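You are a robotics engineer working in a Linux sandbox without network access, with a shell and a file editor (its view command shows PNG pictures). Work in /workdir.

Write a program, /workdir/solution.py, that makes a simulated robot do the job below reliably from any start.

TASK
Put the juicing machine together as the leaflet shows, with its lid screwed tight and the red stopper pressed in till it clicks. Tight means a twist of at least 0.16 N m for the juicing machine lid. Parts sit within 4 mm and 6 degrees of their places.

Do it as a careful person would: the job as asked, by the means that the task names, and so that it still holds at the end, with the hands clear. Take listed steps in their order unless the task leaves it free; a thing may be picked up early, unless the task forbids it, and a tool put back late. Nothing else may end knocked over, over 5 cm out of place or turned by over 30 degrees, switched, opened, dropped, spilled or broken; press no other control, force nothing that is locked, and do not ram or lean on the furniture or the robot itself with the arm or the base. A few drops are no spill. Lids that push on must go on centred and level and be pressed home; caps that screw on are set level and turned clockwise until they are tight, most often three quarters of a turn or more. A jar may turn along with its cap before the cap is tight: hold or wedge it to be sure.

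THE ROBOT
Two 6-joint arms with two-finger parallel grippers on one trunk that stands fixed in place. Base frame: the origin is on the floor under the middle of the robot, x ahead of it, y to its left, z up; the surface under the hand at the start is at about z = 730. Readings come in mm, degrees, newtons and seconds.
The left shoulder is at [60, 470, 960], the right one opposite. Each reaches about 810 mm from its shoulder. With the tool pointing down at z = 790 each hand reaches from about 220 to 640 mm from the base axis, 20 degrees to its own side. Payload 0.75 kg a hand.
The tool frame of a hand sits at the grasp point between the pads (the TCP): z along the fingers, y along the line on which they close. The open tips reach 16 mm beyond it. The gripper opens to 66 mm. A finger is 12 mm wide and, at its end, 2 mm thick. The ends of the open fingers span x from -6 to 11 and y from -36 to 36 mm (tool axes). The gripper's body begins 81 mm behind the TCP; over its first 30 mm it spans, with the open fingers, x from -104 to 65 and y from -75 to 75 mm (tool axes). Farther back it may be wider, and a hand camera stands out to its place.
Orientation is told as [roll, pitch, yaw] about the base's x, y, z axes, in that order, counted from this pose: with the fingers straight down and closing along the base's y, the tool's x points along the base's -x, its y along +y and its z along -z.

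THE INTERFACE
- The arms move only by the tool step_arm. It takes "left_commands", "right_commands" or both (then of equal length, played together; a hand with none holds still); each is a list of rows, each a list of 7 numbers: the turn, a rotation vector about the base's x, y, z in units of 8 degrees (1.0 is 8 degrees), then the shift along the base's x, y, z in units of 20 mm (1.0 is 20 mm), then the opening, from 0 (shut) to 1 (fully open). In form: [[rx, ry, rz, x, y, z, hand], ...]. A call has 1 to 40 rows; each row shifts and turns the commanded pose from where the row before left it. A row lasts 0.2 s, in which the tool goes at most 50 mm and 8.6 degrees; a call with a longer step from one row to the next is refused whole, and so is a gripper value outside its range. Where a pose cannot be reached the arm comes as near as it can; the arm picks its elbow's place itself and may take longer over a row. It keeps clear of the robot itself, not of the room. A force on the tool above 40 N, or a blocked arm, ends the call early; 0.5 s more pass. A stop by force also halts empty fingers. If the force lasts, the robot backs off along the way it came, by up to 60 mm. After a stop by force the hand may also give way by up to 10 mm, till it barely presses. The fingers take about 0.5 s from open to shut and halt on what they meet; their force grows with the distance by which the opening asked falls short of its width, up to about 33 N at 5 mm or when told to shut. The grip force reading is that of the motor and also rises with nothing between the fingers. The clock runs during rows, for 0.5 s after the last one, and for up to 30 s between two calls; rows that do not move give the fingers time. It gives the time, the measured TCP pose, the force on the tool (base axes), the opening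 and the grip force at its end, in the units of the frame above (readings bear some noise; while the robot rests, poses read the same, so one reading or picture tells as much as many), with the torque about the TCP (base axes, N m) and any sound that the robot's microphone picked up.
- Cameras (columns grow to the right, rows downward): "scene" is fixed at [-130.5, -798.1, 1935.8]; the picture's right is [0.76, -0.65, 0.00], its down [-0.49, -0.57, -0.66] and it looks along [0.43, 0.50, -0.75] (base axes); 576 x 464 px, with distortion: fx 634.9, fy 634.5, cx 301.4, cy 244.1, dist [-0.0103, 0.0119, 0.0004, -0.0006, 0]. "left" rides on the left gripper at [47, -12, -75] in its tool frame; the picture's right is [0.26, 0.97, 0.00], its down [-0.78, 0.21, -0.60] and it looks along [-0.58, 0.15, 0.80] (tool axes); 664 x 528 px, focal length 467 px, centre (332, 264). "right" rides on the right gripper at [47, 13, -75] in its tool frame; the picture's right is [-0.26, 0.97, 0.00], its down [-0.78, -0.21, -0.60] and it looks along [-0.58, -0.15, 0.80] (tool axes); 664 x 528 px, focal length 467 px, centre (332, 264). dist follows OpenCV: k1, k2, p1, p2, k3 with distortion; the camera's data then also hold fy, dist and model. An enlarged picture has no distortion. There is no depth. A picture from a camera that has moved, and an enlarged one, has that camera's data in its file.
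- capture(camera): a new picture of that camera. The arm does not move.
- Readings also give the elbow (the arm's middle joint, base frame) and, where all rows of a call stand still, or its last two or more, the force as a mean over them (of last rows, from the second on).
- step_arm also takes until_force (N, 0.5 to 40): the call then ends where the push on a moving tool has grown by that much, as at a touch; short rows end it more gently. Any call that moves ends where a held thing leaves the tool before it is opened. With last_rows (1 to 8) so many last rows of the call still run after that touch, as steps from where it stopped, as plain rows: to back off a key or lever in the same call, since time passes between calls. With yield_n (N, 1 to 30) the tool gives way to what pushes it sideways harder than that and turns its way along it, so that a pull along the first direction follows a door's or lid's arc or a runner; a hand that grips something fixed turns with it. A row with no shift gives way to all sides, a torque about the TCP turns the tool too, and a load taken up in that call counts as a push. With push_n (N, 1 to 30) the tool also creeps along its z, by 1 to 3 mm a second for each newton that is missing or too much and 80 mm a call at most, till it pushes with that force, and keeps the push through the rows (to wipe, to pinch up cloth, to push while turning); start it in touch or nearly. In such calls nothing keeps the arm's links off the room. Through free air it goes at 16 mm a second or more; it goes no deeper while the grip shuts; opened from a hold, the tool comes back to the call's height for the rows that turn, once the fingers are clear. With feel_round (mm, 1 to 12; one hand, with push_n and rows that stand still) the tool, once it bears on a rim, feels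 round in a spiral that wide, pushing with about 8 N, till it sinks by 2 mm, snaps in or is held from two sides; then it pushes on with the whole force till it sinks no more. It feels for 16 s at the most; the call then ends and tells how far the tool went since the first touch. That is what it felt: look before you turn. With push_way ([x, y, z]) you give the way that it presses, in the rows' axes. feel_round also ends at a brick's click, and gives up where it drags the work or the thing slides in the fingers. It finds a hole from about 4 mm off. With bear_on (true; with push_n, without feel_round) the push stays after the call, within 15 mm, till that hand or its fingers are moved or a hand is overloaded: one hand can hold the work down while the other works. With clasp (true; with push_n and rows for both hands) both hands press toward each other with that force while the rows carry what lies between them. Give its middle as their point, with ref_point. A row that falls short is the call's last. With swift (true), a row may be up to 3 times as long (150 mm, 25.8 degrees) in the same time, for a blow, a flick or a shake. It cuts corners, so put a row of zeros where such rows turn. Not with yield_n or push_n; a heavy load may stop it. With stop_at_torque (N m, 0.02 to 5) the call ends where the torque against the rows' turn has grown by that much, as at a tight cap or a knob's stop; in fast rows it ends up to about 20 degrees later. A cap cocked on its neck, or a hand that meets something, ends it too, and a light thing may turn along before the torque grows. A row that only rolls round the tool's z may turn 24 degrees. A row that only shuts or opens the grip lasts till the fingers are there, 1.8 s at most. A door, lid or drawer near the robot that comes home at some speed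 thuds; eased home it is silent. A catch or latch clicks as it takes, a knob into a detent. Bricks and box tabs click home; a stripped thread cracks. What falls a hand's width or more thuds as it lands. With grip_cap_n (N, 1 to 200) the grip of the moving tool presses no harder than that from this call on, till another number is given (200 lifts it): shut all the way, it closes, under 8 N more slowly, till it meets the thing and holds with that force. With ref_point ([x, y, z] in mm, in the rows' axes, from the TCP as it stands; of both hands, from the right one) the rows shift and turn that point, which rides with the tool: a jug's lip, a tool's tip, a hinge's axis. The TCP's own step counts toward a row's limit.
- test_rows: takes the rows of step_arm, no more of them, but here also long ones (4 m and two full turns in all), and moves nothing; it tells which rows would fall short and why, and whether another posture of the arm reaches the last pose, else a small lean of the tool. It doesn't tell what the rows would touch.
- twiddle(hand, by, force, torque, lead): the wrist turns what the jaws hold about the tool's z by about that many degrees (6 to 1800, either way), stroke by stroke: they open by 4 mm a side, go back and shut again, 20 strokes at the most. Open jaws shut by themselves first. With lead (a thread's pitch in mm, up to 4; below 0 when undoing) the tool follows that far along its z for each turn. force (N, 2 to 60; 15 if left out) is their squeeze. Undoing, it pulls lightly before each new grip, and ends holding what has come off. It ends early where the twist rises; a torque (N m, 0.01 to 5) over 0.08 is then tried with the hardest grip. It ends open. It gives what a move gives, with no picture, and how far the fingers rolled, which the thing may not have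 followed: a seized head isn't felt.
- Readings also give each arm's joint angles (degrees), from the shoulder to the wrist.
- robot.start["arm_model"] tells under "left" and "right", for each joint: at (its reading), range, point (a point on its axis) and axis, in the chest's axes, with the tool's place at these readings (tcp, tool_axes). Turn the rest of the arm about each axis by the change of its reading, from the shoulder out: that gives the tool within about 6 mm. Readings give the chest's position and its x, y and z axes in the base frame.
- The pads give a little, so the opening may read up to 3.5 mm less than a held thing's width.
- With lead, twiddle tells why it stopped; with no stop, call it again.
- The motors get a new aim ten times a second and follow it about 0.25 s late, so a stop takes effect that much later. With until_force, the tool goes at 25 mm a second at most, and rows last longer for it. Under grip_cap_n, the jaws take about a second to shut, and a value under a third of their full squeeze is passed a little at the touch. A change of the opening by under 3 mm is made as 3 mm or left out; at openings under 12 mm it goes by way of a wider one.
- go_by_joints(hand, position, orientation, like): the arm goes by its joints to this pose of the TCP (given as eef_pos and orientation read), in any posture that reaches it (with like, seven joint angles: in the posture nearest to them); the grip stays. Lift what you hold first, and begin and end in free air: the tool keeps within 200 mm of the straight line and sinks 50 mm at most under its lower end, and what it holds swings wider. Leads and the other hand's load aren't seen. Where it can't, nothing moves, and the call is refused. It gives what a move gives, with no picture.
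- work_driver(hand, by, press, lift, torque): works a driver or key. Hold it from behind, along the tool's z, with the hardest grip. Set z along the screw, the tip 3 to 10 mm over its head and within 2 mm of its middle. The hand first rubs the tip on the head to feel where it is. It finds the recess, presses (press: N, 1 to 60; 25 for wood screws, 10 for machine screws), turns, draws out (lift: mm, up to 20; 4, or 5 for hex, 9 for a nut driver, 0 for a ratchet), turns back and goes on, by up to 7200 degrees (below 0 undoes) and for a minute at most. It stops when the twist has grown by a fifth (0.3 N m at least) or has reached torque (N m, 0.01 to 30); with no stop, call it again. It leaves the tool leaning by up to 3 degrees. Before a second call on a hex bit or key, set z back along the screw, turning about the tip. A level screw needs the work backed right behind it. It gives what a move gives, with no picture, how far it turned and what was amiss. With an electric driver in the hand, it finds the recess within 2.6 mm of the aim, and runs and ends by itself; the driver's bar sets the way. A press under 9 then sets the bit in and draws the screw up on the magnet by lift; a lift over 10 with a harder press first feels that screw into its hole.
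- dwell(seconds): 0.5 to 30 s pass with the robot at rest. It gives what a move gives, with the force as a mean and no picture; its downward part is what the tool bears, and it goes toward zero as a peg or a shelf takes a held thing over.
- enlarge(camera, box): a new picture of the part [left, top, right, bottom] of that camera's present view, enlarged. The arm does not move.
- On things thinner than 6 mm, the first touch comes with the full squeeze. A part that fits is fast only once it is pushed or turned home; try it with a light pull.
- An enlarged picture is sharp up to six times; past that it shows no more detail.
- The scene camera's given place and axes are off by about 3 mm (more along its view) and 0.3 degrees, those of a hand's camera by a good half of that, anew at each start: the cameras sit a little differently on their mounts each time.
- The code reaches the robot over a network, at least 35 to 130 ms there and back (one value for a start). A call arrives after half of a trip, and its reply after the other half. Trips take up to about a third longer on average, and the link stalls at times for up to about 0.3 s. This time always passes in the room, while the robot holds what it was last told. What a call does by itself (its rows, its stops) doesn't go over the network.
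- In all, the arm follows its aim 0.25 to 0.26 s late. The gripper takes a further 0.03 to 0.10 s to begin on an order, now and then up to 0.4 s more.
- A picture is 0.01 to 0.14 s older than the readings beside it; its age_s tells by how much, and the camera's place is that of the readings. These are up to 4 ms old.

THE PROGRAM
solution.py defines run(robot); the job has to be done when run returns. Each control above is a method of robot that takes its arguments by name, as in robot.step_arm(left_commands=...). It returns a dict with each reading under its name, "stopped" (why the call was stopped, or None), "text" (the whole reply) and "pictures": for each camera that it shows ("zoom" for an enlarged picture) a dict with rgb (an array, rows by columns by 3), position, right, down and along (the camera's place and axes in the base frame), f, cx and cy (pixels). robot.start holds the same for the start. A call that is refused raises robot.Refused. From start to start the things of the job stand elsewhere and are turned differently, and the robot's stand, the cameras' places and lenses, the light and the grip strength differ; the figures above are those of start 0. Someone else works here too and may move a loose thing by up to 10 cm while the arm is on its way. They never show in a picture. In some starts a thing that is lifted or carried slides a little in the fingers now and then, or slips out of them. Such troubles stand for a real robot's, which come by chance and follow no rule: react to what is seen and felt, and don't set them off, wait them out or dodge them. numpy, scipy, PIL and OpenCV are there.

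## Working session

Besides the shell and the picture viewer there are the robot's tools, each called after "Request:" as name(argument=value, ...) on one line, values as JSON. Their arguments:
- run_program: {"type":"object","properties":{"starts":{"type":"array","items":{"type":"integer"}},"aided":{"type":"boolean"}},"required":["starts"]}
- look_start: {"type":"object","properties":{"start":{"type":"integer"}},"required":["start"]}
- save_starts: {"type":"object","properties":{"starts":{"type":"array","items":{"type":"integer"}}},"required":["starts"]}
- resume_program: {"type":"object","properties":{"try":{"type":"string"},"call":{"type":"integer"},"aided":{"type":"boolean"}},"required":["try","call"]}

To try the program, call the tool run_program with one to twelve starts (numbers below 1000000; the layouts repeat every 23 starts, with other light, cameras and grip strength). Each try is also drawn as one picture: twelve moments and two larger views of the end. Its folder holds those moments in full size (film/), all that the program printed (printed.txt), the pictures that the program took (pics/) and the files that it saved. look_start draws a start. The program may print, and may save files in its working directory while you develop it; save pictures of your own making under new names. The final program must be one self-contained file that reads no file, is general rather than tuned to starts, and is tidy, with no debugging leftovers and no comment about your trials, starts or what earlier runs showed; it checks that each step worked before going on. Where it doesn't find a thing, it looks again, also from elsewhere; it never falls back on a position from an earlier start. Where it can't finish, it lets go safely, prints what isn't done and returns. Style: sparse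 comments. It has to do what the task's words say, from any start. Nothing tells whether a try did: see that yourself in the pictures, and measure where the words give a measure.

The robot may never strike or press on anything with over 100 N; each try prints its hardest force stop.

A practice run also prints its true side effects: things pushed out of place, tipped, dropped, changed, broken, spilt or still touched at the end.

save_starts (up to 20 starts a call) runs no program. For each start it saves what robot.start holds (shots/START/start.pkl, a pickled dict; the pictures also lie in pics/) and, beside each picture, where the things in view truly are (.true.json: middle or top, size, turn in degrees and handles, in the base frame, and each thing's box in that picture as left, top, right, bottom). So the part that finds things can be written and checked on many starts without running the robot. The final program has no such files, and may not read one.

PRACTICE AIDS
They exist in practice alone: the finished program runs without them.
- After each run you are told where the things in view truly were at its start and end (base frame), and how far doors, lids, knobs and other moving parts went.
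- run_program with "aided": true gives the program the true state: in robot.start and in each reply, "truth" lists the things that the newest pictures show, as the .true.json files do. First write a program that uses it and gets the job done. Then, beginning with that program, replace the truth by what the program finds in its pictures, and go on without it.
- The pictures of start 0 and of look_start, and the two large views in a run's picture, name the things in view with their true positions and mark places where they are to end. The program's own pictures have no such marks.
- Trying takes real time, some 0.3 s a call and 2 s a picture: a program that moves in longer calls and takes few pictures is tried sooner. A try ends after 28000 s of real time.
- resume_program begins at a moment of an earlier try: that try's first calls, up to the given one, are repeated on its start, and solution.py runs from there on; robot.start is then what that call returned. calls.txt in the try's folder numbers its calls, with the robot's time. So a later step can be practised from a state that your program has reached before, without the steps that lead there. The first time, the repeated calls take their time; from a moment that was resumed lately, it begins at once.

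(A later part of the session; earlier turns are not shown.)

```bash
cd /workdir; cat dev/p5_motion.py; cat dev/harness.py; cat dev/e3.py; cat /tmp/h4.py
```

```text
# ---------------------------------------------------------------- moving

CAMERA = Shape([Hull(box((30, 65), (-25, 25), (-100, -65)))])
LEAFLET = Shape([Hull(box((205, 210), (-260, 220), (0, 260)))])
SKIN_STEP = 5.0
EASY_RANGE = JOINT_RANGE + [(10, -10), (10, -10), (17, -10), (10, -10), (10, -10), (10, -10)]
OUT_OF_REACH = "out of reach"
STIFFNESS = np.array([1170, 2400, 3700, 1100, 3000, 170])  # N mm for each degree that a joint lags


class Failure(Exception):
    """A step did not work out."""


def length_of(start, end):
    twist = twist_between(start, end)
    return max(norm(twist[:3]), norm(twist[3:]) / DEG * 5)


def beyond(across, above):
    """The distance from a block, given how far a point lies past its side and past its top."""
    return np.hypot(np.maximum(across, 0), np.maximum(above, 0)) + np.minimum(np.maximum(across, above), 0)


class Space:
    """The room as one arm has to mind it, with its jaws at some gap and with some load."""

    def __init__(self, world, arm, ignore=(), gap=None, busy=()):
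        self.arm, other = arm, world.other(arm)
        fine = [(body.shape, body.pose) for body in world.known()
                if body not in ignore and body.parent is not arm and "tray" not in body.name]
        coarse = [] if other in ignore else other.solids() + [solid for pose in busy for solid in other.solids(pose)]
        tray = world.things["left tray"]
        if tray.local is not None:
            coarse.append((LEAFLET, tray.pose))
        self.tree = cKDTree(np.concatenate([carry(pose, shape.skin(SKIN_STEP)) for shape, pose in fine]
                                           + [carry(pose, shape.skin(14.0)) for shape, pose in coarse]),
                            balanced_tree=False, compact_nodes=False)
        gap = arm.gap if gap is None else gap
        self.hand = np.concatenate([shape.skin(7.0) + (0, side * gap / 2, 0) for side, shape in FINGERS.items()]
                                   + [PALM.skin(11.0), CAMERA.skin(11.0)])
        if arm.load and arm.load not in ignore:
            self.hand = np.r_[self.hand, carry(arm.load.local, arm.load.shape.skin(8.0))]

    def clearance(self, joints, enough=30.0):
        frames = self.arm.chain(np.atleast_2d(joints))
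        points = np.concatenate([carry_all(frames[5], self.hand), carry_all(frames[3], LINK.skin(25.0))], 1)
        distance = self.tree.query(points, distance_upper_bound=enough)[0]
        x, y, z = np.moveaxis(points, 2, 0)
        stand, pedestal = beyond(x - 177, z - 837), beyond(np.hypot(x - 60, np.abs(y) - 470) - 120, z - 880)
        return np.minimum(np.min([distance, z - TABLE + 3, stand, pedestal], axis=(0, 2)), enough)

    def cost(self, *stations, margin=16.0):
        """How awkward each way of working is, given the tool poses that it takes; infinite if it cannot be done."""
        slack = np.min([self.arm.slack(poses) for poses in stations], axis=0)
        cost = np.where(slack > 2, (np.maximum(14 - slack, 0) / 5) ** 2, np.inf)
        fit = np.isfinite(cost)
        if fit.any():
            clear = np.min([self.clearance(self.arm.joints(poses[fit]), margin) for poses in stations], axis=0)
            squeeze = ((margin - clear) / 5) ** 2 + np.maximum(margin - 11 - clear, 0) ** 2
            cost[fit] += np.where(clear > margin - 14, squeeze, np.inf)
        return cost

    def swept(self, start, end):
        count = int((np.abs(end - start) * (10, 10, 8, 3, 4, 2.2)).max() / 18) + 2
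        return np.linspace(start, end, count)

    def way_out(self, joints, margin):
        """Joint angles that lead straight out of a tight spot, as far as that helps."""
        arm, pose = self.arm, self.arm.chain(joints)[5]
        best = self.clearance(joints, margin)[0], joints[None]
        inward = unit((arm.shoulder - pose[:3, 3]) * (1, 1, 0))
        for way in (UP, -pose[:3, 2], unit(UP + 0.4 * inward), inward):
            if best[0] >= margin:
                break
            poses = shifted(pose, np.arange(0, 170, 12)[:, None] * way)
            path = arm.joints(poses)
            clear = self.clearance(path, margin)
            usable = np.cumprod((clear > clear[0] - 2) & (arm.slack(poses) > min(arm.slack(pose) - 1, 7)))
            last = (clear * usable).argmax()
            if clear[last] > best[0] + 1:
                best = clear[last], path[:last + 1]
        return best[1]

    def route(self, start, end, rng, margin):
        """Joint angles from start to end along which everything keeps clear; None if there are none."""
        arm = self.arm
        leaving, entering = self.way_out(start, margin), self.way_out(end, margin)
        start, end = leaving[-1], entering[-1]
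        ends = self.clearance([start, end], margin)
        between = arm.chain(start + rng.choice([0, 0, 0.25, 0.5, 0.75, 1, 1], (90, 1)) * (end - start))[5]
        back = between[:, :3, 3] - arm.shoulder
        back = -back / np.linalg.norm(back, axis=1)[:, None] * (1, 1, 0) * rng.random((90, 1)) ** 2 * 220
        rise = UP * rng.random((90, 1)) ** 1.5 * 260
        detours = arm.joints(shifted(between, back + rise + rng.normal(0, 20, (90, 3))))
        detours = np.clip(detours - arm.offsets, *EASY_RANGE.T) + arm.offsets
        nodes = np.r_[[start, end], detours[self.clearance(detours, margin) >= margin]]
        cost = np.linalg.norm((nodes[:, None] - nodes) * (3, 3, 2, 1, 1, 0.7), axis=2) + 8
        passed = {}
        for _ in range(250):
            before = dijkstra(cost, indices=1, return_predecessors=True)[1]
            if before[0] < 0:
                break
            path = [0]
            while path[-1] != 1:
                path.append(before[path[-1]])
            for i, j in zip(path, path[1:]):
                if (i, j) not in passed:
                    sweep = self.swept(nodes[i], nodes[j])
                    steps = np.arange(len(sweep))
                    needed = np.minimum(ends[0] - 1.5 + 2 * steps if i == 0 else margin,
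                                        ends[1] - 1.5 + 2 * steps[::-1] if j == 1 else margin)
                    passed[i, j] = (self.clearance(sweep, margin) >= np.minimum(needed, margin)).all()
                if not passed[i, j]:
                    cost[i, j] = cost[j, i] = 0
                    break
            else:
                legs = [self.swept(nodes[i], nodes[j])[1:] for i, j in zip(path, path[1:])]
                return np.concatenate([leaving[1:], *legs, entering[-2::-1]])
        return None


class Mover:
    """Moves the hands to true poses."""

    def __init__(self, world):
        self.world, self.robot = world, world.robot

    def play(self, arm, rows, **options):
        self.world.seen.clear()
        for first in range(0, len(rows), 40):
            reply = self.robot.step_arm(**{arm.name + "_commands": rows[first:first + 40]}, **options)
            self.world.note(reply)
            if OUT_OF_REACH in reply["text"]:
                reply = dict(reply, stopped=OUT_OF_REACH)
            if reply["stopped"]:
                break
        return reply

    def command(self, arm, aims, rest=1, **options):
        """Sends the joints' aims, one a row, and notes how far the joints end up behind the last one."""
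        poses = arm.chain(np.r_[[arm.joints(arm.read) + arm.lag], aims] + arm.sag)[5]
        steps = [twist_between(*pair) for pair in zip(poses, poses[1:])] + [np.zeros(6)] * rest
        reply = self.play(arm, [[*(step[3:] / DEG / 8).tolist(), *(step[:3] / 20).tolist(), arm.opening]
                                for step in steps], **options)
        arm.lag = np.zeros(6) if reply["stopped"] else aims[-1] - arm.joints(arm.read)
        return reply

    def drive(self, arm, path, touching=False, **options):
        """Goes through these joint readings, aiming each joint ahead by what its friction holds back."""
        start, lag, aims = arm.joints(arm.read), arm.lag, []
        steps = np.diff(np.r_[[start], path], axis=0)
        for joints, step in zip(path, steps):
            wrist = arm.chain(joints)[4][:2, 3] - arm.shoulder[:2]
            band = np.array([0.1, 0.33 + 0.001 * norm(wrist), 0.3, 0.18, 0.2, 0.1])
            lag = np.clip(lag + 6 * step, -band, band)
            aims.append(joints + lag)
        reply = self.command(arm, aims, **options)
        held_up = touching and arm.read[2, 3] > arm.chain(path[-1])[5][2, 3] + 0.5
        if not held_up and not reply["stopped"]:
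            # A joint that went one way all along lags by its whole friction band; the rest is sag.
            moved = arm.joints(arm.read) - start
            one_way = (np.abs(moved) > 0.15) & (np.abs(steps).sum(0) < np.abs(steps.sum(0)) + 0.2)
            lag = np.where(one_way, np.sign(moved) * band, np.clip(arm.lag, -band, band))
            arm.sag, arm.lag = arm.sag + arm.lag - lag, lag
        return reply

    def strain(self, arm, pose, force, rows=4):
        """Aims beyond the pose by as much as it takes to exert this force there."""
        now = arm.joints(arm.read)
        lag = arm.joints(arm.reading_for(pose)) - now + force @ arm.jacobian()[:3] / DEG / STIFFNESS
        lag[0] = np.clip(lag[0], -6.5, 6.5)
        rows = max(rows, int(np.abs(lag - arm.lag).max() / 1.5) + 1)
        return self.command(arm, now + np.linspace(arm.lag, lag, rows + 1)[1:])

    def follow(self, arm, poses, speed, **options):
        """Leads the hand through the poses, gently at both ends; speed is in mm a second."""
        path = [arm.read] + [arm.reading_for(pose) for pose in poses]
        marks = np.cumsum([0] + [length_of(a, b) + 1e-6 for a, b in zip(path, path[1:])])
        count = int(marks[-1] / (0.2 * speed)) + 1
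        if count > 2:
            count += 2
        pace = np.minimum(np.minimum(np.arange(count), np.arange(count)[::-1]) + 1, 3)
        joints = []
        for place in np.interp(np.cumsum(pace) / pace.sum() * marks[-1], marks, np.arange(len(path))):
            i = min(int(place), len(path) - 2)
            joints.append(arm.joints(twisted(path[i], twist_between(path[i], path[i + 1]) * (place - i))))
        return self.drive(arm, joints, **options)

    def straight(self, arm, pose, speed=80.0, **options):
        count = int(length_of(arm.pose, pose) / 25) + 1
        twist = twist_between(arm.pose, pose)
        return self.follow(arm, [twisted(arm.pose, twist * (i + 1) / count) for i in range(count)], speed, **options)

    def nudge(self, arm, pose, point, **options):
        """A short move that gets one point right, and spares the large joints small steps as they stick."""
        weigh = lever(point - arm.place) / spread(0.2, 0.7)[:, None]
        rates, miss = weigh @ arm.jacobian(), weigh @ twist_between(arm.pose, pose)
        moving = np.abs(np.linalg.solve(rates, miss)) >= (0.15, 0.7, 0, 0, 0, 0)
        change = np.linalg.lstsq(rates * moving, miss, rcond=1e-6)[0]
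        change /= max(np.abs(change).max() / 8, 1)
        steps = np.linspace(0, change, int(np.abs(change).max() / 2.5) + 2)[1:]
        return self.drive(arm, arm.joints(arm.read) + steps, **options)

    def reach(self, arm, pose, within=1.0, point=None, speed=80.0):
        """Goes straight to the pose, and corrects what the soft joints leave over."""
        if arm.slack(pose) < -3:
            raise Failure(f"the {arm.name} hand cannot reach so far")
        local = np.zeros(3) if point is None else carry(inverse(arm.pose), point)
        if length_of(arm.pose, pose) > 15:
            self.check(arm, self.straight(arm, pose, speed))
        for limit in within + np.array([0, 0, 0, 0, 0.8, 1.6, 2.4]):
            miss = norm((carry(pose, local) - carry(arm.pose, local)) * (1, 1, 0.5))
            if miss < limit and norm(twist_between(arm.pose, pose)[3:]) / DEG < 1 + limit / 2:
                return
            if norm(arm.force) > 22:
                self.relax(arm)
                raise Failure(f"the {arm.name} hand meets something")
            self.check(arm, self.nudge(arm, pose, carry(arm.pose, local)))
        if norm(arm.place - pose[:3, 3]) > 7:
            raise Failure(f"the {arm.name} hand falls short")

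    def travel(self, arm, pose):
        """Goes to the pose round whatever is in the way, the slower the narrower the way is."""
        space = Space(self.world, arm)
        for margin in (18, 18, 13, 13, 9):
            joints = space.route(arm.joints(arm.pose), arm.joints(pose), self.world.rng, margin)
            if joints is not None:
                arm.sag = (arm.sag + SAG) / 2
                reply = self.follow(arm, list(arm.chain(joints)[5]), margin * (7 if arm.load else 9))
                if reply["stopped"] != OUT_OF_REACH:
                    return self.check(arm, reply)
        raise Failure(f"no free way for the {arm.name} hand")

    def check(self, arm, reply):
        if reply["stopped"]:
            raise Failure(f"the {arm.name} arm was {reply['stopped']}")

    def relax(self, arm):
        """Takes back whatever push the arm exerts, so that it does not spring when let free."""
        self.strain(arm, arm.pose, np.zeros(3), 2)

    def roll(self, arm, step, count, lead=0.0, **options):
        """Turns the upright hand clockwise by some steps of its last joint; it sinks by the lead for each degree."""
        rate = np.linalg.solve(arm.jacobian(), [0, 0, -lead, 0, 0, 0]) + (0, 0, 0, 0, 0, 1)
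        aims = arm.joints(arm.read) + arm.lag + np.arange(1, count + 1)[:, None] * step * rate
        return self.command(arm, aims, **options)

    def jaws(self, arm, gap, **options):
        arm.opening = float(np.clip(gap / FULL_GAP, 0, 1))
        return self.play(arm, [[0] * 6 + [arm.opening]] * 2, **options)


def viewpoint(arm, target, heading, dip, distance):
    """The tool pose from which the hand's camera sees the target between the open fingers."""
    axes = about("z", heading) @ about("y", dip - 60) @ DOWN_POSE
    sight = axes @ unit((-0.5, 0.13 * arm.side, 0.866))
    return frame(target - distance * sight - axes @ (47, -12 * arm.side, -75), axes)
"""dev only: wraps the robot, logs calls, truth and pictures"""
import sys; sys.path.insert(0,'/workdir/dev')
import devlib,traceback,json
from devlib import *
class Spy:
    def __init__(s,robot):
        s.robot=robot; s.start=robot.start; s.Refused=robot.Refused; s.calls=[]; s.truth={}; s.t=0; s.take(robot.start); s.last={}; s.n0=0
    def take(s,r):
        s.fresh={NAMES[t['name']]:t for t in r.get('truth',[]) if t['name'] in NAMES}; s.truth.update(s.fresh); s.t=r.get('time',s.t)
    def __getattr__(s,k):
        def f(**a):
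            r=getattr(s.robot,k)(**a); s.take(r)
            if 'left_eef_pos' in r: s.last={q:v for q,v in r.items() if q not in('pictures','truth')}
            s.calls.append((k,a,{q:v for q,v in r.items() if q not in('pictures','truth','arm_model')}))
            s.pics=r.get('pictures')
            extra=[l for l in r['text'].split('\n') if not l.startswith(('left_','right_','left joints','right joints','chest','time','stops so far','stopped in'))] if k not in('capture','enlarge') else []
            if r.get('stopped') or extra: P('   !!',k,r.get('stopped'),extra)
            return r
        return f
LOG=None; SPY=None
def P(*a): print('%4.0f #%d'%(SPY.t,SPY.n0+len(SPY.calls)),*a,file=LOG,flush=True)
def wrap(cls,name,before=None,after=None):
    if not hasattr(cls,name): return
    f=getattr(cls,name)
    def g(s,*a,**k):
        if before: before(s,*a,**k)
        r=f(s,*a,**k)
        if after: after(s,r,*a,**k)
        return r
    setattr(cls,name,g)
def true_off(n):
    T=SPY.truth
    if n not in T or 'base' not in T: return ''
    t=T[n]; B=true_pose(T['base']); c=carry(inverse(B),t['centre'])
    return 'true%s in base %s z %s tilt %s yaw %.0f'%('' if n in SPY.fresh else '(old)',c[:2].round(1),np.array(t['foot_top_z'])-730,t['tilt'],wrapped(t['yaw']-T['base']['yaw']))
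def instrument():
    def look_after(w,found,name,*a,**k):
        P('    look',name,' '.join('%s%s%.0f'%(b.name[:5].replace(' ',''),'?' if b.vague else ':',100*v) for b,v in found.items()) or 'NONE')
        if SAVE:
            pic=w.picture; e,_=w.edges(pic,w.known()); cv2.imwrite('o%04d.jpg'%(SPY.n0+len(SPY.calls)),draw(pic,e) if len(e.points) else pic.rgb[...,::-1])
    wrap(World,'look',after=look_after)
    def reach_after(m,r,arm,pose,within=1,point=None,*a,**k):
        t=twist_between(arm.pose,pose); P('   reach',arm.name,t[:3].round(1),(t[3:]/DEG).round(1))
    wrap(Mover,'reach',after=reach_after)
    def nudge_after(m,r,arm,pose,point,*a,**k):
        if k.get('touching'): t=twist_between(arm.pose,pose); P('   nudge',arm.name,'z %.1f'%(arm.place[2]-730),t[:3].round(1),(t[3:]/DEG).round(1),arm.force)
    wrap(Mover,'nudge',after=nudge_after)
    wrap(Mover,'jaws',after=lambda m,r,arm,gap,**k:P('   jaws',gap,'->',arm.gap,r[arm.name+'_grasp_force']))
    def exam_after(e,r,body,*a,**k):
        j=JOB; p=inverse(j.base.pose)@body.pose; arm=body.parent if isinstance(body.parent,Arm) else None
        s='%.2f in base %s'%(r,carry(p,body.shape.middle)[:2].round(1))+' z %.1f'%p[2,3]
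        if body.name in j.seats and j.seats[body.name].offset(body)[0]<60: s+=' off %.1f z %.1f tilt %.1f'%j.seats[body.name].offset(body)
        P('  held' if arm else '  free',body.name,s,*(('F',arm.force) if arm else ()),'|',true_off(body.name))
    wrap(Eyes,'examine',after=exam_after)
    def refind_after(e,r,body,view): P('  refind',body.name,r,body.place.round(1),'tilt %.0f'%tilt_of(body.pose),'| true',SPY.truth.get(body.name,{}).get('centre'),SPY.truth.get(body.name,{}).get('tilt'))
    wrap(Eyes,'refind',after=refind_after)
    wrap(Hands,'choose',after=lambda j,r,arm,body,*a,**k:P(' choose',body.name,'cost %.1f'%r[2],'z at pick',(body.pose@r[0])[:3,2],*(('put',r[1][:3,2],r[1][:3,3].round()) if r[1] is not None else ())))
    def strain_after(m,r,arm,pose,force,*a,**k):
        if force[2]<0: P('   strain',force[2],'z %.1f'%(arm.place[2]-730),twist_between(arm.pose,pose)[:2].round(1),arm.force)
    wrap(Mover,'strain',after=strain_after)
    wrap(Mover,'roll',after=lambda m,r,arm,*a,**k:P('   roll',a,'j6 %.0f'%arm.joints(arm.read)[5],'z %.1f'%(arm.place[2]-730),r[arm.name+'_ft_torque'][2],arm.force))
    if 0: wrap(Job,'best_pull',after=lambda j,r,*a:P('  pull',r[0].round(),'%.1f'%r[1],'base',j.base.place.round(1),'%.1f'%bearing(j.base.pose[:,0]),'true',true_pose(SPY.truth['base'])[:2,3].round() if 'base' in SPY.truth else '',SPY.truth.get('base',{}).get('yaw',-90)+90,[a.force for a in j.arms.values()]))
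    for cls,ns in ((Job,('pull_base','make_room','move','install','dropped','locate','stand_back','review')),(Eyes,('survey','inspect','watch','scan')),(Hands,('approach','pick','lower','release','press','screw','set_aside'))):
        for n in ns: wrap(cls,n,before=lambda j,*a,n=n,**k:P(('' if n in('survey','pull_base','install') else ' ')+n.upper(),*[getattr(x,'name',x) for x in a if isinstance(x,(str,Body,Arm,Exception))]))
    def inst_after(j,r,body):
        T(body.name); checkpoint(j,body.name)
    wrap(Job,'install',after=inst_after); wrap(Job,'pull_base',after=lambda j,r,*a:checkpoint(j,'pull'))
    def say(*a):
        e=sys.exc_info()[1]; tb=traceback.extract_tb(e.__traceback__) if e else []
        P('SAY',*a,' < '.join('%s:%d'%(t.name,t.lineno) for t in tb[::-1] if 'harness' not in t.filename))
    devlib.print=say
def full(robot,resume=None):
    job=begin(robot,resume)
    def go():
        if resume is not None: job.eyes.survey=lambda:None
        try: job.assemble()
        except Failure as e: P('EXC gave up',e,job.todo); print('gave up',job.todo); job.withdraw()
    guarded(go,job)
def checkpoint(job,tag):
    w=job.world; keep=w.robot,job.mover.robot,w.lenses,getattr(w,'picture',None); w.robot=job.mover.robot=w.picture=None
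    pickle.dump((SPY.n0+len(SPY.calls),job),open('ck_%s.pkl'%tag,'wb')); w.robot,job.mover.robot,w.lenses,w.picture=keep
    P('CHECKPOINT',tag)
SAVE=True
def begin(robot,resume=None):
    global LOG,SPY,JOB
    LOG=open('log.txt','w'); SPY=Spy(robot); instrument()
    if 'pictures' in robot.start and robot.start['time']==0: JOB=Job(SPY); return JOB
    SPY.n0,old=pickle.load(open(resume,'rb')); JOB=rebuild(old,SPY)
    return JOB
def rebuild(old,robot):
    w=old.world; w.robot=robot
    for n,b in w.things.items(): b.shape=SHAPES['tray' if 'tray' in n else n]
    keep=devlib.World; devlib.World=lambda r:w
    job=Job(robot); devlib.World=keep
    if not hasattr(w,'seen'):
        w.seen=set()
        for a in w.arms.values(): a.sag=SAG
        for b in w.things.values(): b.fallen=False
    for k in ('todo','owner'):
        if hasattr(old,k): setattr(job,k,getattr(old,k))
    return job
def finish():
    pickle.dump(SPY.calls,open('calls.pkl','wb')); import resource; P('cpu %.0f mem %d'%(time.process_time(),resource.getrusage(0).ru_maxrss/1000))
def T(*names): P('  TRUTH',*['%s: %s;'%(n,true_off(n)) for n in names])
def guarded(f,job=None):
    try: f()
    except Exception as e:
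        tb=traceback.extract_tb(e.__traceback__); P('EXC',type(e).__name__,e,' < '.join('%s:%d'%(t.name,t.lineno) for t in tb[::-1] if 'harness' not in t.filename)); print(type(e).__name__,e)
    if job: checkpoint(job,'end')
    finish()
"""practice only: sets a fallen part right again"""
import sys; sys.path.insert(0,'/workdir/dev')
from harness import *
import harness
def run(robot):
    job=begin(robot,'/workdir/runs/048_start10/ck_drop_seal.pkl'); name='seal'
    def go():
        b=job.things[name]; arm=job.owner[name]
        def right():
            job.eyes.inspect(arm,b); P('RESULT',name,'found',b.middle.round(),'tilt %.0f'%tilt_of(b.pose),'dir %.0f'%bearing(b.pose[:3,2]),harness.SPY.truth[name]['centre'],harness.SPY.truth[name]['tilt'])
            if tilt_of(b.pose)>15: job.move(b,arm); raise Failure('moved; look again')
        job.persist(right)
    guarded(go,job)
import sys; sys.path.insert(0,'/workdir/dev')
from replay import *
n0,old=pickle.load(open('/workdir/runs/048_start10/ck_drop_seal.pkl','rb')); job=harness.rebuild(old,None); w=job.world
calls=pickle.load(open('/workdir/runs/050_start10/calls.pkl','rb'))
fs=sorted(glob.glob('/workdir/runs/050_start10/pics/*.png'))
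for k,a,r in calls[:2]:
    if k=='step_arm': w.note(r)
views=[]
b=w.things['seal']
for f,name in zip(fs[:2],('right','scene')):
    p=Picture(data(f)); p.camera=w.cameras[name]
    if name in w.arms: w.moved(w.arms[name],p.pose@inverse(w.mounts[name])); w.fit(p,[o for o in w.known() if o is not b])
    views.append(View(w,p,w.cameras[name]))
ims=[]
for d in (38,-142):
  for rep in range(2):
    pose=frame((291,-116,749),about('z',d)@about('y',90))@frame(-b.shape.middle)
    print(d,np.round(job.eyes.trial(b,views,pose,True),2),b.middle.round(1),tilt_of(b.pose),[np.round(v.evidence(b,b.pose[None],False)[0],2) for v in views])
  for v in views:
    e,_=w.edges(v.picture,[b]); im=cv2.resize(v.picture.rgb[...,::-1],None,fx=4,fy=4,interpolation=cv2.INTER_CUBIC)
    for q in e.pixels: cv2.circle(im,tuple(int(x) for x in (q+0.5)*4),2,(255,0,0),-1)
    ims.append(cv2.getRectSubPix(im,(360,360),tuple(map(float,e.pixels.mean(0)*4))))
cv2.imwrite('/tmp/seal.png',np.vstack([np.hstack(ims[:2]),np.hstack(ims[2:])]))
```

```bash
cd /workdir; cat dev/p2_shapes.py; cat dev/p6_find.py; tail -60 runs/055_start120/log.txt | cut -c1-220
```

```text
# ---------------------------------------------------------------- the parts

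DECK = 140.0
JUICE_SIDE, PULP_SIDE = 215.0, 145.0
SPOUT_RADIUS, SPOUT_TOP = 109.5, 24.0
RING_RADIUS, PLATE_TOP = 125.3, 11.0


def tray_shape():
    solids, lines = [Hull(box((-174, 174), (-159, 159), (0, 4.5)))], []
    for angle, half, side in ((0, 175, 140), (90, 160, 155), (180, 175, 140), (270, 160, 155)):
        solids.append(Hull(box((half - 2.7, half - 0.3), (-side - 10, side + 10), (0, 8.7), angle)))
        lines += [box([half - inset], (-side, side), [z], angle) for inset, z in ((0, 9), (3, 9), (0, 0.5))]
    return Shape(solids, lines=lines)


def base_shape():
    half = [(-153, 105), (-148, 117), (-136, 121.6), (-55, 121.6), (58.3, 62.8), (71, 47), (76.5, 22)]
    outline = half + [(x, -y) for x, y in half[::-1]]
    seats = [tuple(polar(RING_RADIUS, side)[:2]) for side in (JUICE_SIDE, PULP_SIDE)]
    solids = [Hull([(x, y, z) for x, y in outline for z in (0, 10)]),
              Lathe([(66, 10), (69.4, 22), (69.4, DECK), (9.6, DECK), (9.6, 156), (7.3, 157), (7.3, 183), (0, 186)]),
              Lathe([(69.4, DECK), (69.4, 156), (65, 156), (65, DECK)])]
    solids += [Lathe([(42.5, 10), (42.5, 15), (39, 15), (39, 10)], at) for at in seats]
    rings = [(69.6, 128.6), (7.7, 183.2), (10, 155.7)]
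    rings += [(r, 156.1, 0, 0, *span) for r in (65.0, 69.5) for span in ((-132, 132), (158, 202))]
    rings += [(r, z, *at) for at in seats for r, z in ((42.4, 14.7), (39.4, 14.3))]
    lines = [[(x, y, z) for x, y in outline + outline[:1]] for z in (3.7, 9.8)]
    return Shape(solids, rings, [(71, 40, 70.8, 120), (7.6, 158, 7.6, 182), (10, 143, 10, 155)], lines)


def bowl_shape():
    pulp, juice = ((62, 115), (-10.5, 10.5), (1.2, 21.5), PULP_SIDE), ((62, 99), (-10.5, 10.5), (1.2, 16.5), JUICE_SIDE)
    x, y, _ = polar(SPOUT_RADIUS, JUICE_SIDE)
    solids = [Lathe([(15.5, 0), (62.5, 0), (64.5, 85), (61.5, 85), (59, 5), (15.5, 5), (15.5, 0)], opaque=False),
              Hull(box(*pulp)), Hull(box(*juice)),
              Lathe([(7, 0), (11.5, 0), (11.5, SPOUT_TOP), (7, SPOUT_TOP), (7, 0)], (x, y))]
    rings = [(64.7, 84.7), (61.5, 85), (62.3, 0.8), (58.5, 5.3), (15.5, 2.7),
             (11.6, 24.2, x, y), (7.2, 24.1, x, y), (11.2, -0.5, x, y)]
    cones = [(62.5, 0, 64.5, 85), (11.5, 0, 11.5, 23, x, y)]
    return Shape(solids, rings, cones, box_edges(*pulp) + box_edges(*juice), contrast=0.6)


def cage_shape():
    hoops = [Lathe([(53, 52.5), (57.7, 52.5), (57.7, 62), (53, 61), (53, 52.5)]),
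             Lathe([(47, 0), (55.7, 1), (55.7, 8), (47, 8), (47, 0)])]
    bars = Lathe([(54, 8), (56, 53)], opaque=False)
    rings = [(57.8, 62), (53, 60.8), (53.2, 52.5), (57.5, 52.3), (55.8, 8), (47, 8), (55.5, 1.6), (47.2, 0.3)]
    return Shape(hoops + [bars], rings)


CUP_PROFILE = [(0, 0), (36.5, 0), (43, 95), (40, 95), (33.7, 4), (0, 4)]
SHAPES = {
    "base": base_shape(),
    "beaker": Shape([Lathe(CUP_PROFILE, opaque=False)],
                    [(43, 95), (40, 95), (41.8, 72), (40.5, 51.8), (39, 29.8), (36.4, 0), (33.9, 4.5)],
                    [(36.5, 0, 43, 95)], contrast=0.5),
    "cup": Shape([Lathe(CUP_PROFILE)], [(42.9, 95), (40, 95), (36.5, 0.5)], [(36.3, 0, 42.8, 95)]),
    "sieve": Shape([Lathe([(0, 0), (25, 0), (38, 17), (38.5, 26.5), (46, 26.5), (46, 31), (35.5, 31), (34, 18),
                           (23.5, 2.5), (0, 2.5)])],
                   [(46, 31), (35.5, 31.1), (45.8, 26.6), (34, 18), (38, 17), (25, 0)], [(25, 0, 37, 16)]),
    "bowl": bowl_shape(),
    "seal": Shape([Lathe([(10.5, 1.5), (15, 0), (15, 5), (18.6, 5), (19, 19), (10.5, 19), (10.5, 1.5)])],
                  [(19, 19), (10.5, 19.1), (18.6, 5), (15.2, 0), (10.7, 1.7)],
                  [(18.8, 5, 19, 19), (15.4, 0.5, 15.4, 5)]),
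    "cage": cage_shape(),
    "strainer": Shape([Lathe([(30, 0), (39, 1), (39, 8), (50.5, 67.5), (59, 67.5), (59.3, 74), (48.8, 74),
                              (47.5, 65.5), (37, 8), (30, 8), (30, 0)])],
                      [(59.3, 74), (48.8, 74), (58.8, 67.5), (47.5, 65.5), (38.7, 7.5), (39.2, 1.4)],
                      [(39.4, 8, 50.4, 67)]),
    "auger": Shape([Lathe([(0, 0), (26.4, 0), (33, 30), (34, 49.6), (20, 57.4), (10.8, 57.4), (10.7, 78), (0, 80)])],
                   [(10.7, 78), (10.9, 57.4), (34, 49.7), (27, 0.3)], [(10.9, 58, 10.9, 78)], contrast=0.75),
    "lid": Shape([Lathe([(66, 0), (70.3, 0), (70.3, 15), (60, 14.8), (66, 0)]),
                  Lathe([(60, 14.8), (27, 15.5), (27, 81), (24, 81), (24, 12)], opaque=False)],
                 [(70.2, 15), (60, 14.8), (69.8, -0.5), (26.8, 79.8), (24, 80), (27, 15.5)], [(27, 15, 27, 80)],
                 contrast=0.85),
    "hopper": Shape([Lathe([(27.8, 1), (31.3, 0), (31, 17), (54.6, 43), (53, 44), (28, 18), (23, 17.5), (23, 14),
                            (28, 14), (27.8, 1)])],
                    [(54.6, 43.3), (22.8, 17.5), (31.4, 0.2), (27.8, 1)], [(31.3, 0, 31, 16), (30.6, 17, 54.5, 43)]),
    "pusher": Shape([Lathe([(0, 0), (21.3, 1), (21.3, 52), (27.6, 52), (28, 55.8), (14, 56.8), (16.8, 84.3),
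                            (13, 89.7), (0, 90)])],
                    [(27.8, 56.2), (27.5, 51.5), (16.8, 84.3), (13, 89.7), (14, 56.8), (21.8, 1.8)],
                    [(21.3, 2, 21.3, 52), (14, 57, 16.9, 84)], contrast=0.85),
    "stopper": Shape([Lathe([(0, 0), (6.6, 0), (6.6, 14), (10.8, 14), (10.8, 29.5), (9, 31.4), (0, 31.4)])],
                     [(6.6, 0.4), (10.9, 14.1), (10.2, 31.5)], [(6.7, 1, 6.7, 14), (10.9, 14, 10.9, 30)]),
    "tray": tray_shape(),
}


def finger_shape(side):
    sections = [(16, -6, 7, 0, 2.5), (-40, -23, 24, 5, 24), (-50, -27, 28, 6, 26), (-71, -20, 20, 7, 26)]
    return Shape([Hull([(x, side * y, z) for z, x0, x1, y0, y1 in sections for x in (x0, x1) for y in (y0, y1)], 2.0)])


FINGERS = {side: finger_shape(side) for side in (-1, 1)}
PALM = Shape([Hull(box((-22, 30), (-75, 75), (-100, -71)), 2.0), Hull(box((-42, 28), (-32, 32), (-215, -100)), 2.0),
              Hull(box((-118, -42), (-24, 24), (-152, -108)), 2.0)])
LINK = Shape([Hull(box((-28, 28), (-32, 32), (-20, 320)))])
# ---------------------------------------------------------------- finding things

# Colours as log green, log red over green and log green over blue.
PAINT = {"beaker": (5.1, -0.08, 0.0), "cup": (4.2, -0.05, -0.02), "sieve": (4.8, 0.6, 0.7),
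         "bowl": (4.7, -0.13, -0.03), "seal": (4.8, 0.6, 0.7), "cage": (4.85, -0.37, 0.5),
         "strainer": (4.3, -0.04, -0.02), "auger": (4.3, 0.31, 0.26), "lid": (4.6, -0.1, -0.03),
         "hopper": (5.25, 0.0, 0.06), "pusher": (4.15, -0.03, -0.01), "stopper": (4.15, 1.1, 0.03),
         "left tray": (4.85, -0.28, 0.0), "right tray": (4.85, -0.28, 0.0)}
KEYED = ("base", "bowl", "left tray", "right tray")
# The tilts at which a part can rest, the usual one first.
POSTURES = {"beaker": (0, 86), "cup": (0, 86), "seal": (0, 88, 180), "cage": (0, 88), "strainer": (0, 73),
            "auger": (0, 84), "lid": (0, 124), "hopper": (0, 61), "pusher": (0, 83), "stopper": (90, 180)}


class View:
    """A picture kept together with the pose that its camera had beside an anchor, a thing at rest."""

    def __init__(self, world, picture, anchor):
        self.picture, self.anchor = picture, anchor
        self.local = inverse(anchor.pose) @ picture.camera.pose
        level = np.log(cv2.blur(picture.rgb, (3, 3)).astype(np.float32) + 12)
        self.tint = np.dstack([level[..., 1], level[..., 0] - level[..., 1], level[..., 1] - level[..., 2]])
        cells = np.moveaxis(np.indices(picture.size // 8 + 1), 0, 2).reshape(-1, 2) * 8 + 4
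        far = self.eye[:3, 3] + 3000 * picture.rays(self.eye, cells)
        hidden = np.any([shape.hides(pose, self.eye[:3, 3], far)
                         for arm in world.arms.values() for shape, pose in arm.solids()], axis=0)
        self.free = ~hidden.reshape(picture.size // 8 + 1)

    @property
    def eye(self):
        return self.anchor.pose @ self.local

    def sample(self, poses, points):
        pixels, depth = self.picture.project(self.eye, carry_all(poses, points))
        whole = np.clip(pixels, 0, self.picture.size - 1).astype(np.int32)
        free = self.free[whole[..., 0] // 8, whole[..., 1] // 8]
        return pixels, whole, free & self.picture.inside(pixels) & (depth > 40)

    def evidence(self, body, poses, coarse):
        """How well the body would explain the picture at each pose, and how much of it would show."""
        shape, rng = body.shape, np.random.default_rng(0)
        score, shown = np.zeros((2, len(poses)))
        middles, depth = self.picture.project(self.eye, poses[:, :3, :3] @ shape.middle + poses[:, :3, 3])
        chosen = (depth > 60) & self.picture.inside(middles, -40)
        if not chosen.any():
            return score, shown
        poses = poses[chosen]
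        eyes = np.einsum("nji,nj->ni", poses[:, :3, :3], self.eye[:3, 3] - poses[:, :3, 3])
        if body.name not in KEYED:
            poses = poses @ spun(np.arctan2(eyes[:, 1], eyes[:, 0]) / DEG)
            eyes = np.c_[np.hypot(eyes[:, 0], eyes[:, 1]), 0 * eyes[:, 0], eyes[:, 2]]
        eye = np.median(eyes, axis=0)
        points, tangents, _ = shape.edges(eye, shape.size / 20)
        seen = rng.permutation(np.flatnonzero(~shape.hides(frame(), eye, points)))[:50 if coarse else 250]
        pixels, _, free = self.sample(poses, points[seen])
        along = self.sample(poses, points[seen] + tangents[seen])[0] - pixels
        blur = (3 if self.picture.f / np.median(depth[chosen]) < 1.3 else 6) if coarse else 1.5
        edge = self.picture.match(pixels, along[..., ::-1] * (1, -1), blur) * (blur / 1.5) ** 0.5
        score[chosen], shown[chosen] = (edge * free).mean(1), free.mean(1)
        if body.name in PAINT:
            points = rng.permutation(shape.skin(SKIN_STEP))[:120]
            _, whole, free = self.sample(poses, points[~shape.hides(frame(), eye, points)][:16 if coarse else 60])
            tolerance = np.r_[0.45, 0.09 + 0.2 * np.abs(PAINT[body.name][1:])]
            off = ((self.tint[whole[..., 1], whole[..., 0]] - PAINT[body.name]) / tolerance) ** 2
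            weight = {"stopper": 1.5, "seal": 0.6}.get(body.name, 0.3)
            score[chosen] += weight * ((np.exp(-0.5 * off.sum(2)) - 0.3) * free).mean(1)
        return score, shown


def postures(body):
    return POSTURES.get(body.name, (0,))


def toppled(body):
    return body.lying and postures(body)[0] == 0


def on_side(pose):
    return 45 < tilt_of(pose) < 135


def end_for_end(body, pose):
    middle = carry(pose, body.shape.middle)
    return shifted(spun(180) @ shifted(pose, -middle), middle)


def resting(body, tilt=None):
    """The body's pose over the point on which it rests."""
    tilt = postures(body)[0] if tilt is None else tilt
    pose = frame(axes=about("y", tilt)) @ frame(-UP * body.shape.middle)
    return shifted(pose, -UP * carry(pose, body.shape.corners)[:, 2].min())


def floor_under(world, points):
    height = np.full(len(points), TABLE)
    for tray in (world.things["left tray"], world.things["right tray"]):
        if tray.local is not None:
            height[(np.abs(carry(inverse(tray.pose), points)[:, :2]) < (172, 157)).all(1)] = TRAY
    return height


def grid(xs, ys, step, turns=(0,)):
    return np.stack(np.meshgrid(np.arange(*xs, step), np.arange(*ys, step), turns), 3).reshape(-1, 3)


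def likeliest(world, body, views, xs, ys, tilt=None):
    """The resting pose within these bounds that best explains the views."""
    large, posture = body.name == "base" or "tray" in body.name, resting(body, tilt)
    lying = on_side(posture)
    if large:
        heading = 0 if body.local is None else bearing(body.pose[:3, 0])
        spots = grid(xs, ys, 6.0, heading + np.arange(-6, 7, 3))
        rounds = [(6, 2, range(-4, 5)), (2, 1, (-0.5, 0, 0.5))]
    elif lying:
        spots = grid(xs, ys, 6.0, range(0, 360, 45))
        rounds = [(12, 3, range(0, 360, 15)), (3, 1, (-8, -4, 0, 4, 8))]
    else:
        spots = grid(xs, ys, 5.0)
        rounds = [(6, 1.5, [0])] + [(0, 1, range(0, 360, 2)), (2, 1, (-2, -1, 0, 1, 2))] * (body.name in KEYED)

    def rate(spots, coarse):
        points = spots * (1, 1, 0)
        points[:, 2] = TABLE if large else floor_under(world, points)
        poses, scores = frame(points, about("z", spots[:, 2])) @ posture, np.zeros(len(spots))
        for group in [spots[:, 2] == angle for angle in np.unique(spots[:, 2])] if lying else [slice(None)]:
            score, shown = np.sum([view.evidence(body, poses[group], coarse) for view in views], axis=0)
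            scores[group] = score / (shown + 0.6)
        return scores, poses

    if not large:
        behind = carry(inverse(world.things["left tray"].pose), spots * (1, 1, 0)) - LEAFLET.corners.min(0)
        spots = spots[(behind[:, 0] < -10) | (behind[:, 1] < 0)]
    for other in world.known():
        if other is not body and "tray" not in other.name and not other.parent and not large:
            centre = other.middle if other.lying else other.place
            taken = np.linalg.norm(spots[:, :2] - centre[:2], axis=1) < min(other.shape.radius, 60)
            if other.name == "base":
                taken |= (np.abs(carry(inverse(other.pose), spots * (1, 1, 0))[:, :2] + (90, 0)) < (60, 115)).all(1)
            spots = spots[~taken]
    rough, results = rate(spots, True)[0], []
    for _ in range(3):
        spot = spots[rough.argmax()]
        rough[np.linalg.norm((spots - spot)[:, :2], axis=1) < 20] = -1
        for reach, step, turns in rounds:
            near = spot + grid((-reach, reach + 0.1), (-reach, reach + 0.1), step, turns)
            scores, poses = rate(near, False)
            spot = near[scores.argmax()]
        results.append((poses[scores.argmax()], scores.max()))
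    return max(results, key=lambda result: result[1])[0]
  72 #39  INSPECT left seal
  77 #41     look left base:46 beake:50 right:38 seal?0
  77 #42   refind seal True [342.7 -36.4 748.9] tilt 178 | true [343.0, -39.0, 739.0] 180
  77 #42  MOVE seal left
  77 #42  choose seal cost inf z at pick [-0.47  0.56 -0.68] put [0.46 0.54 0.71] [280. 309. 738.]
  77 #42  choose seal cost inf z at pick [-0.47  0.56 -0.68]
  77 #42  choose seal cost inf z at pick [-0.47  0.56 -0.68] put [0.46 0.54 0.71] [ 280. -321.  738.]
  77 #42  choose seal cost inf z at pick [-0.47  0.56 -0.68]
  77 #42 SAY setback: no way to hold the seal move:580 < make_room:567 < place_base:558 < install:711 < next_part:776 < attempt:765
  77 #42 INSTALL cup
  77 #42  MAKE_ROOM
  77 #42  INSPECT left seal
  84 #44     look left base:39 beake:58 cup:54 strai:47 right:49 seal:53 stopp?0
  84 #45   refind seal True [342.6 -35.  749.7] tilt 179 | true [343.0, -39.0, 739.0] 180
  84 #45   refind stopper False [ 283.3 -177.9  740.8] tilt 90 | true [302.0, -183.0, 741.0] 90
  84 #45  MOVE seal left
  84 #45  choose seal cost inf z at pick [ 0.36 -0.62 -0.69] put [-0.39 -0.59  0.71] [289. 322. 738.]
  84 #45  choose seal cost inf z at pick [ 0.36 -0.62 -0.69]
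  84 #45  choose seal cost inf z at pick [ 0.36 -0.62 -0.69] put [-0.39 -0.59  0.71] [ 289. -308.  738.]
  84 #45  choose seal cost inf z at pick [ 0.36 -0.62 -0.69]
  84 #45 SAY setback: no way to hold the seal move:580 < make_room:567 < place_base:558 < install:711 < next_part:776 < attempt:765
  84 #45 INSTALL cup
  84 #45  MAKE_ROOM
  84 #45  INSPECT left seal
  84 #46     look left base:40 beake:61 cup:55 strai:48 right:49 seal:57 stopp?0
  84 #47   refind seal True [342.6 -34.7 749.8] tilt 178 | true [343.0, -39.0, 739.0] 180
  84 #47   refind stopper False [ 283.3 -177.9  740.8] tilt 90 | true [302.0, -183.0, 741.0] 90
  84 #47  MOVE seal left
  84 #47  choose seal cost inf z at pick [ 0.42 -0.59 -0.69] put [-0.43 -0.56  0.71] [290. 321. 738.]
  84 #47  choose seal cost inf z at pick [ 0.42 -0.59 -0.69]
  84 #47  choose seal cost inf z at pick [ 0.42 -0.59 -0.69] put [-0.43 -0.56  0.71] [ 290. -309.  738.]
  84 #47  choose seal cost inf z at pick [ 0.42 -0.59 -0.69]
  84 #47 SAY setback: no way to hold the seal move:580 < make_room:567 < place_base:558 < install:711 < next_part:776 < attempt:765
  84 #47 INSTALL cup
  84 #47  MAKE_ROOM
  84 #47  INSPECT left seal
  84 #48     look left base:40 beake:60 cup:54 strai:47 right:49 seal:56 stopp?0
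  84 #49   refind seal True [342.5 -34.7 749.7] tilt 178 | true [343.0, -39.0, 739.0] 180
  84 #49   refind stopper False [ 283.3 -177.9  740.8] tilt 90 | true [302.0, -183.0, 741.0] 90
  84 #49  MOVE seal left
  84 #49  choose seal cost inf z at pick [ 0.44 -0.58 -0.68] put [-0.45 -0.55  0.71] [290. 321. 738.]
  84 #49  choose seal cost inf z at pick [ 0.44 -0.58 -0.68]
  84 #49  choose seal cost inf z at pick [ 0.44 -0.58 -0.68] put [-0.45 -0.55  0.71] [ 290. -309.  738.]
  84 #49  choose seal cost inf z at pick [ 0.44 -0.58 -0.68]
  84 #49 SAY setback: no way to hold the seal move:580 < make_room:567 < place_base:558 < install:711 < next_part:776 < attempt:765
  84 #49 INSTALL cup
  84 #49  MAKE_ROOM
  84 #49  INSPECT left seal
  84 #50     look left base:42 beake:60 cup:55 strai:47 right:48 seal:56 stopp?0
  84 #51   refind seal True [342.5 -34.4 749.8] tilt 178 | true [343.0, -39.0, 739.0] 180
  84 #51   refind stopper False [ 283.3 -177.9  740.8] tilt 90 | true [302.0, -183.0, 741.0] 90
  84 #51  MOVE seal left
  84 #51  choose seal cost inf z at pick [ 0.44 -0.58 -0.68] put [-0.44 -0.55  0.71] [290. 321. 738.]
  84 #51  choose seal cost inf z at pick [ 0.44 -0.58 -0.68]
  84 #51  choose seal cost inf z at pick [ 0.44 -0.58 -0.68] put [-0.44 -0.55  0.71] [ 290. -309.  738.]
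  84 #51  choose seal cost inf z at pick [ 0.44 -0.58 -0.68]
  84 #51 SAY setback: no way to hold the seal move:580 < make_room:567 < place_base:558 < install:711 < next_part:776 < attempt:765
  84 #51 EXC gave up gave up after 6 attempts ['cup', 'beaker', 'sieve', 'bowl', 'seal', 'cage', 'strainer', 'auger', 'lid', 'hopper', 'pusher', 'stopper']
 111 #53 CHECKPOINT end
 111 #53 cpu 44 mem 346
```

```bash
cd /workdir/dev; cat ed.py; cat e4.py; cat devlib.py | head -40; grep -n "lying\|def \|^class " p4_world.py; head -c 1500 /workdir/runs/055_start120/calls.txt; grep -n "CHECKPOINT\|SAY" /workdir/runs/055_start120/log.txt | head -20
```

```text
def edit(path, pairs):
    path='/workdir/dev/'+path; s=open(path).read()
    for a,b in pairs:
        assert s.count(a)==1,(s.count(a),a)
        s=s.replace(a,b)
    open(path,'w').write(s)
def between(path,start,end,new):
    path='/workdir/dev/'+path; s=open(path).read()
    assert s.count(start)==1,(s.count(start),start)
    i=s.index(start); j=s.index(end,i+1) if end else len(s)
    open(path,'w').write(s[:i]+new+s[j:])
"""practice only: goes on from a stuck seal"""
import sys; sys.path.insert(0,'/workdir/dev')
from harness import *
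import harness
def run(robot):
    job=begin(robot,'/workdir/runs/052_start111/ck_bowl.pkl'); w=job.world; spy=harness.SPY; N=366
    for k,a,r in pickle.load(open('/workdir/runs/052_start111/calls.pkl','rb'))[spy.n0:N]:
        if k=='step_arm': w.note(r)
    spy.n0=N; job.todo=job.todo[job.todo.index('seal'):]
    for arm in job.arms.values(): arm.opening=arm.gap/66 if arm.gap<64 else 1.0; arm.lag=arm.lag*0
    b=job.things['seal']; w.put(b,shifted(job.seats['seal'].pose,UP*25),spread(3,8),job.base)
    def go():
        job.eyes.view(job.arms['right'],b.middle,50,(62,50,74),b); w.loosen(b,spread(2,10)); job.eyes.examine(b,job.arms.values())
        job.persist(job.next_part)
    guarded(go,job)
"""loads the parts of the solution into one namespace for offline work"""
import glob,os,pickle,sys,time
HERE=os.path.dirname(os.path.abspath(__file__))
for _f in sorted(glob.glob(HERE+'/p[0-9]_*.py')): exec(compile(open(_f).read(),_f,'exec'),globals())
cv2.setNumThreads(1)
np.set_printoptions(precision=2,suppress=True,linewidth=170)
NAMES={'juicing machine base':'base','pulp cup':'cup','juice beaker':'beaker','froth sieve':'sieve','juicing bowl':'bowl','shaft seal':'seal','wiper cage':'cage','strainer basket':'strainer','juicing auger':'auger','feed hopper':'hopper','food pusher':'pusher','juicing machine lid':'lid','spout stopper':'stopper','juicing machine fittings tray':'trayR','juicing machine parts tray':'trayL'}
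OFFS={'base':(37.5,0,0),'bowl':(18.7,0,0)}
def true_pose(t):
    n=NAMES[t['name']]; R=about('z',t['yaw']+90)
    z=t['foot_top_z'][0]
    if z==735: z=TRAY
    return frame(np.array([*t['centre'][:2],z])+R@OFFS.get(n,(0,0,0)),R)
def shape_of(n): return SHAPES['tray' if n.startswith('tray') else n]
def read_pose(r,h): return frame(r[h+'_eef_pos'],Rotation.from_euler('xyz',r[h+'_orientation'],degrees=True).as_matrix()@DOWN_POSE)
def load(d,c):
    c=dict(c); c['rgb']=cv2.imread(d+'/'+c['file'])[...,::-1]; return Picture(c)
def draw(pic,E,sup=None,s=1,gamma=.7):
    im=(255*(pic.rgb[...,::-1]/255.)**gamma).astype(np.uint8); im=cv2.resize(im,None,fx=s,fy=s,interpolation=cv2.INTER_CUBIC)
    for i,u in enumerate(E.pixels):
        q=1 if sup is None else min(1,sup[i]*2)
        cv2.circle(im,tuple(np.round(((u+.5)*s-.5)*16).astype(int)),12,(0,int(255*q),255 if q<.6 else 0),-1,cv2.LINE_AA,4)
    return im
def tile(ims,cols,f='/tmp/a.png',s=1):
    h=max(i.shape[0] for i in ims); w=max(i.shape[1] for i in ims); rows=(len(ims)+cols-1)//cols
    W=np.zeros((h*rows,w*cols,3),np.uint8)
    for j,i in enumerate(ims): W[j//cols*h:j//cols*h+i.shape[0],j%cols*w:j%cols*w+i.shape[1]]=i
    cv2.imwrite(f,cv2.resize(W,None,fx=s,fy=s,interpolation=cv2.INTER_AREA))
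11:class Body:
14:    def __init__(self, world, name, shape=None):
21:    def pose(self):
25:    def place(self):
29:    def middle(self):
33:    def lying(self):
36:    def slope(self):
43:    def absorb(self, change):
48:class Arm:
54:    def __init__(self, world, name, side):
62:    def joints(self, poses):
74:    def chain(self, joints):
82:    def refresh(self):
87:    def reading_for(self, pose):
90:    def slack(self, poses):
95:    def jacobian(self):
100:    def slope(self):
103:    def absorb(self, change):
108:    def solids(self, pose=None):
114:class World:
118:    def __init__(self, robot):
135:    def allot(self, member, count):
140:    def other(self, arm):
143:    def add_noise(self, ways, sigma):
146:    def absorb(self, change):
150:    def note(self, reply):
158:    def moved(self, arm, read):
169:    def put(self, body, pose, sigma, parent=None):
176:    def loosen(self, body, sigma, pivot=None):
182:    def relative_slope(self, body, other):
187:    def attach(self, body, parent):
194:    def clicked(self):
197:    def known(self):
200:    def screens(self):
203:    def shoot(self, name, point=None, width=None):
218:    def edges(self, picture, bodies):
226:    def fit(self, picture, bodies):
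261:    def look(self, name, point=None, width=None):
1 3.0 s step_arm
2 5.8 s step_arm
3 5.9 s enlarge
4 6.0 s enlarge
5 6.1 s enlarge
6 7.8 s capture
7 8.2 s capture
8 10.9 s step_arm
9 11.0 s capture
10 13.8 s step_arm
11 13.9 s capture
12 16.5 s step_arm
13 16.6 s capture
14 22.6 s step_arm
15 22.6 s capture
16 25.7 s step_arm
17 25.8 s capture
18 28.4 s step_arm
19 28.5 s capture
20 41.8 s step_arm
21 41.9 s capture
22 45.3 s step_arm
23 50.0 s step_arm
24 50.1 s capture
25 50.3 s enlarge
26 51.7 s step_arm
27 52.9 s step_arm
28 52.9 s capture
29 53.2 s enlarge
30 54.5 s step_arm
31 55.5 s step_arm
32 57.9 s step_arm
33 59.9 s step_arm
34 60.0 s capture
35 60.3 s enlarge
36 67.9 s step_arm
37 69.1 s step_arm
38 70.5 s step_arm
39 72.5 s step_arm
40 77.3 s step_arm
41 77.4 s capture
42 77.7 s enlarge
43 83.5 s step_arm
44 83.5 s capture
45 83.8 s enlarge
46 88.3 s capture
47 88.6 s enlarge
48 93.4 s capture
49 93.6 s enlarge
50 98.7 s capture
51 98.9 s enlarge
52 106.7 s step_arm
53 110.8 s step_arm
35:  68 #36 SAY setback: the right arm was stopped in row 33 (right hand): the held thing left the tool; the commanded pose is now the measured one check:237 < travel:232 < set_aside:419 < move:585 < place_base:556 < install:711 < next_part:776 < attempt:765
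49:  77 #42 SAY setback: no way to hold the seal move:580 < make_room:567 < place_base:558 < install:711 < next_part:776 < attempt:765
61:  84 #45 SAY setback: no way to hold the seal move:580 < make_room:567 < place_base:558 < install:711 < next_part:776 < attempt:765
73:  84 #47 SAY setback: no way to hold the seal move:580 < make_room:567 < place_base:558 < install:711 < next_part:776 < attempt:765
85:  84 #49 SAY setback: no way to hold the seal move:580 < make_room:567 < place_base:558 < install:711 < next_part:776 < attempt:765
97:  84 #51 SAY setback: no way to hold the seal move:580 < make_room:567 < place_base:558 < install:711 < next_part:776 < attempt:765
99: 111 #53 CHECKPOINT end
```

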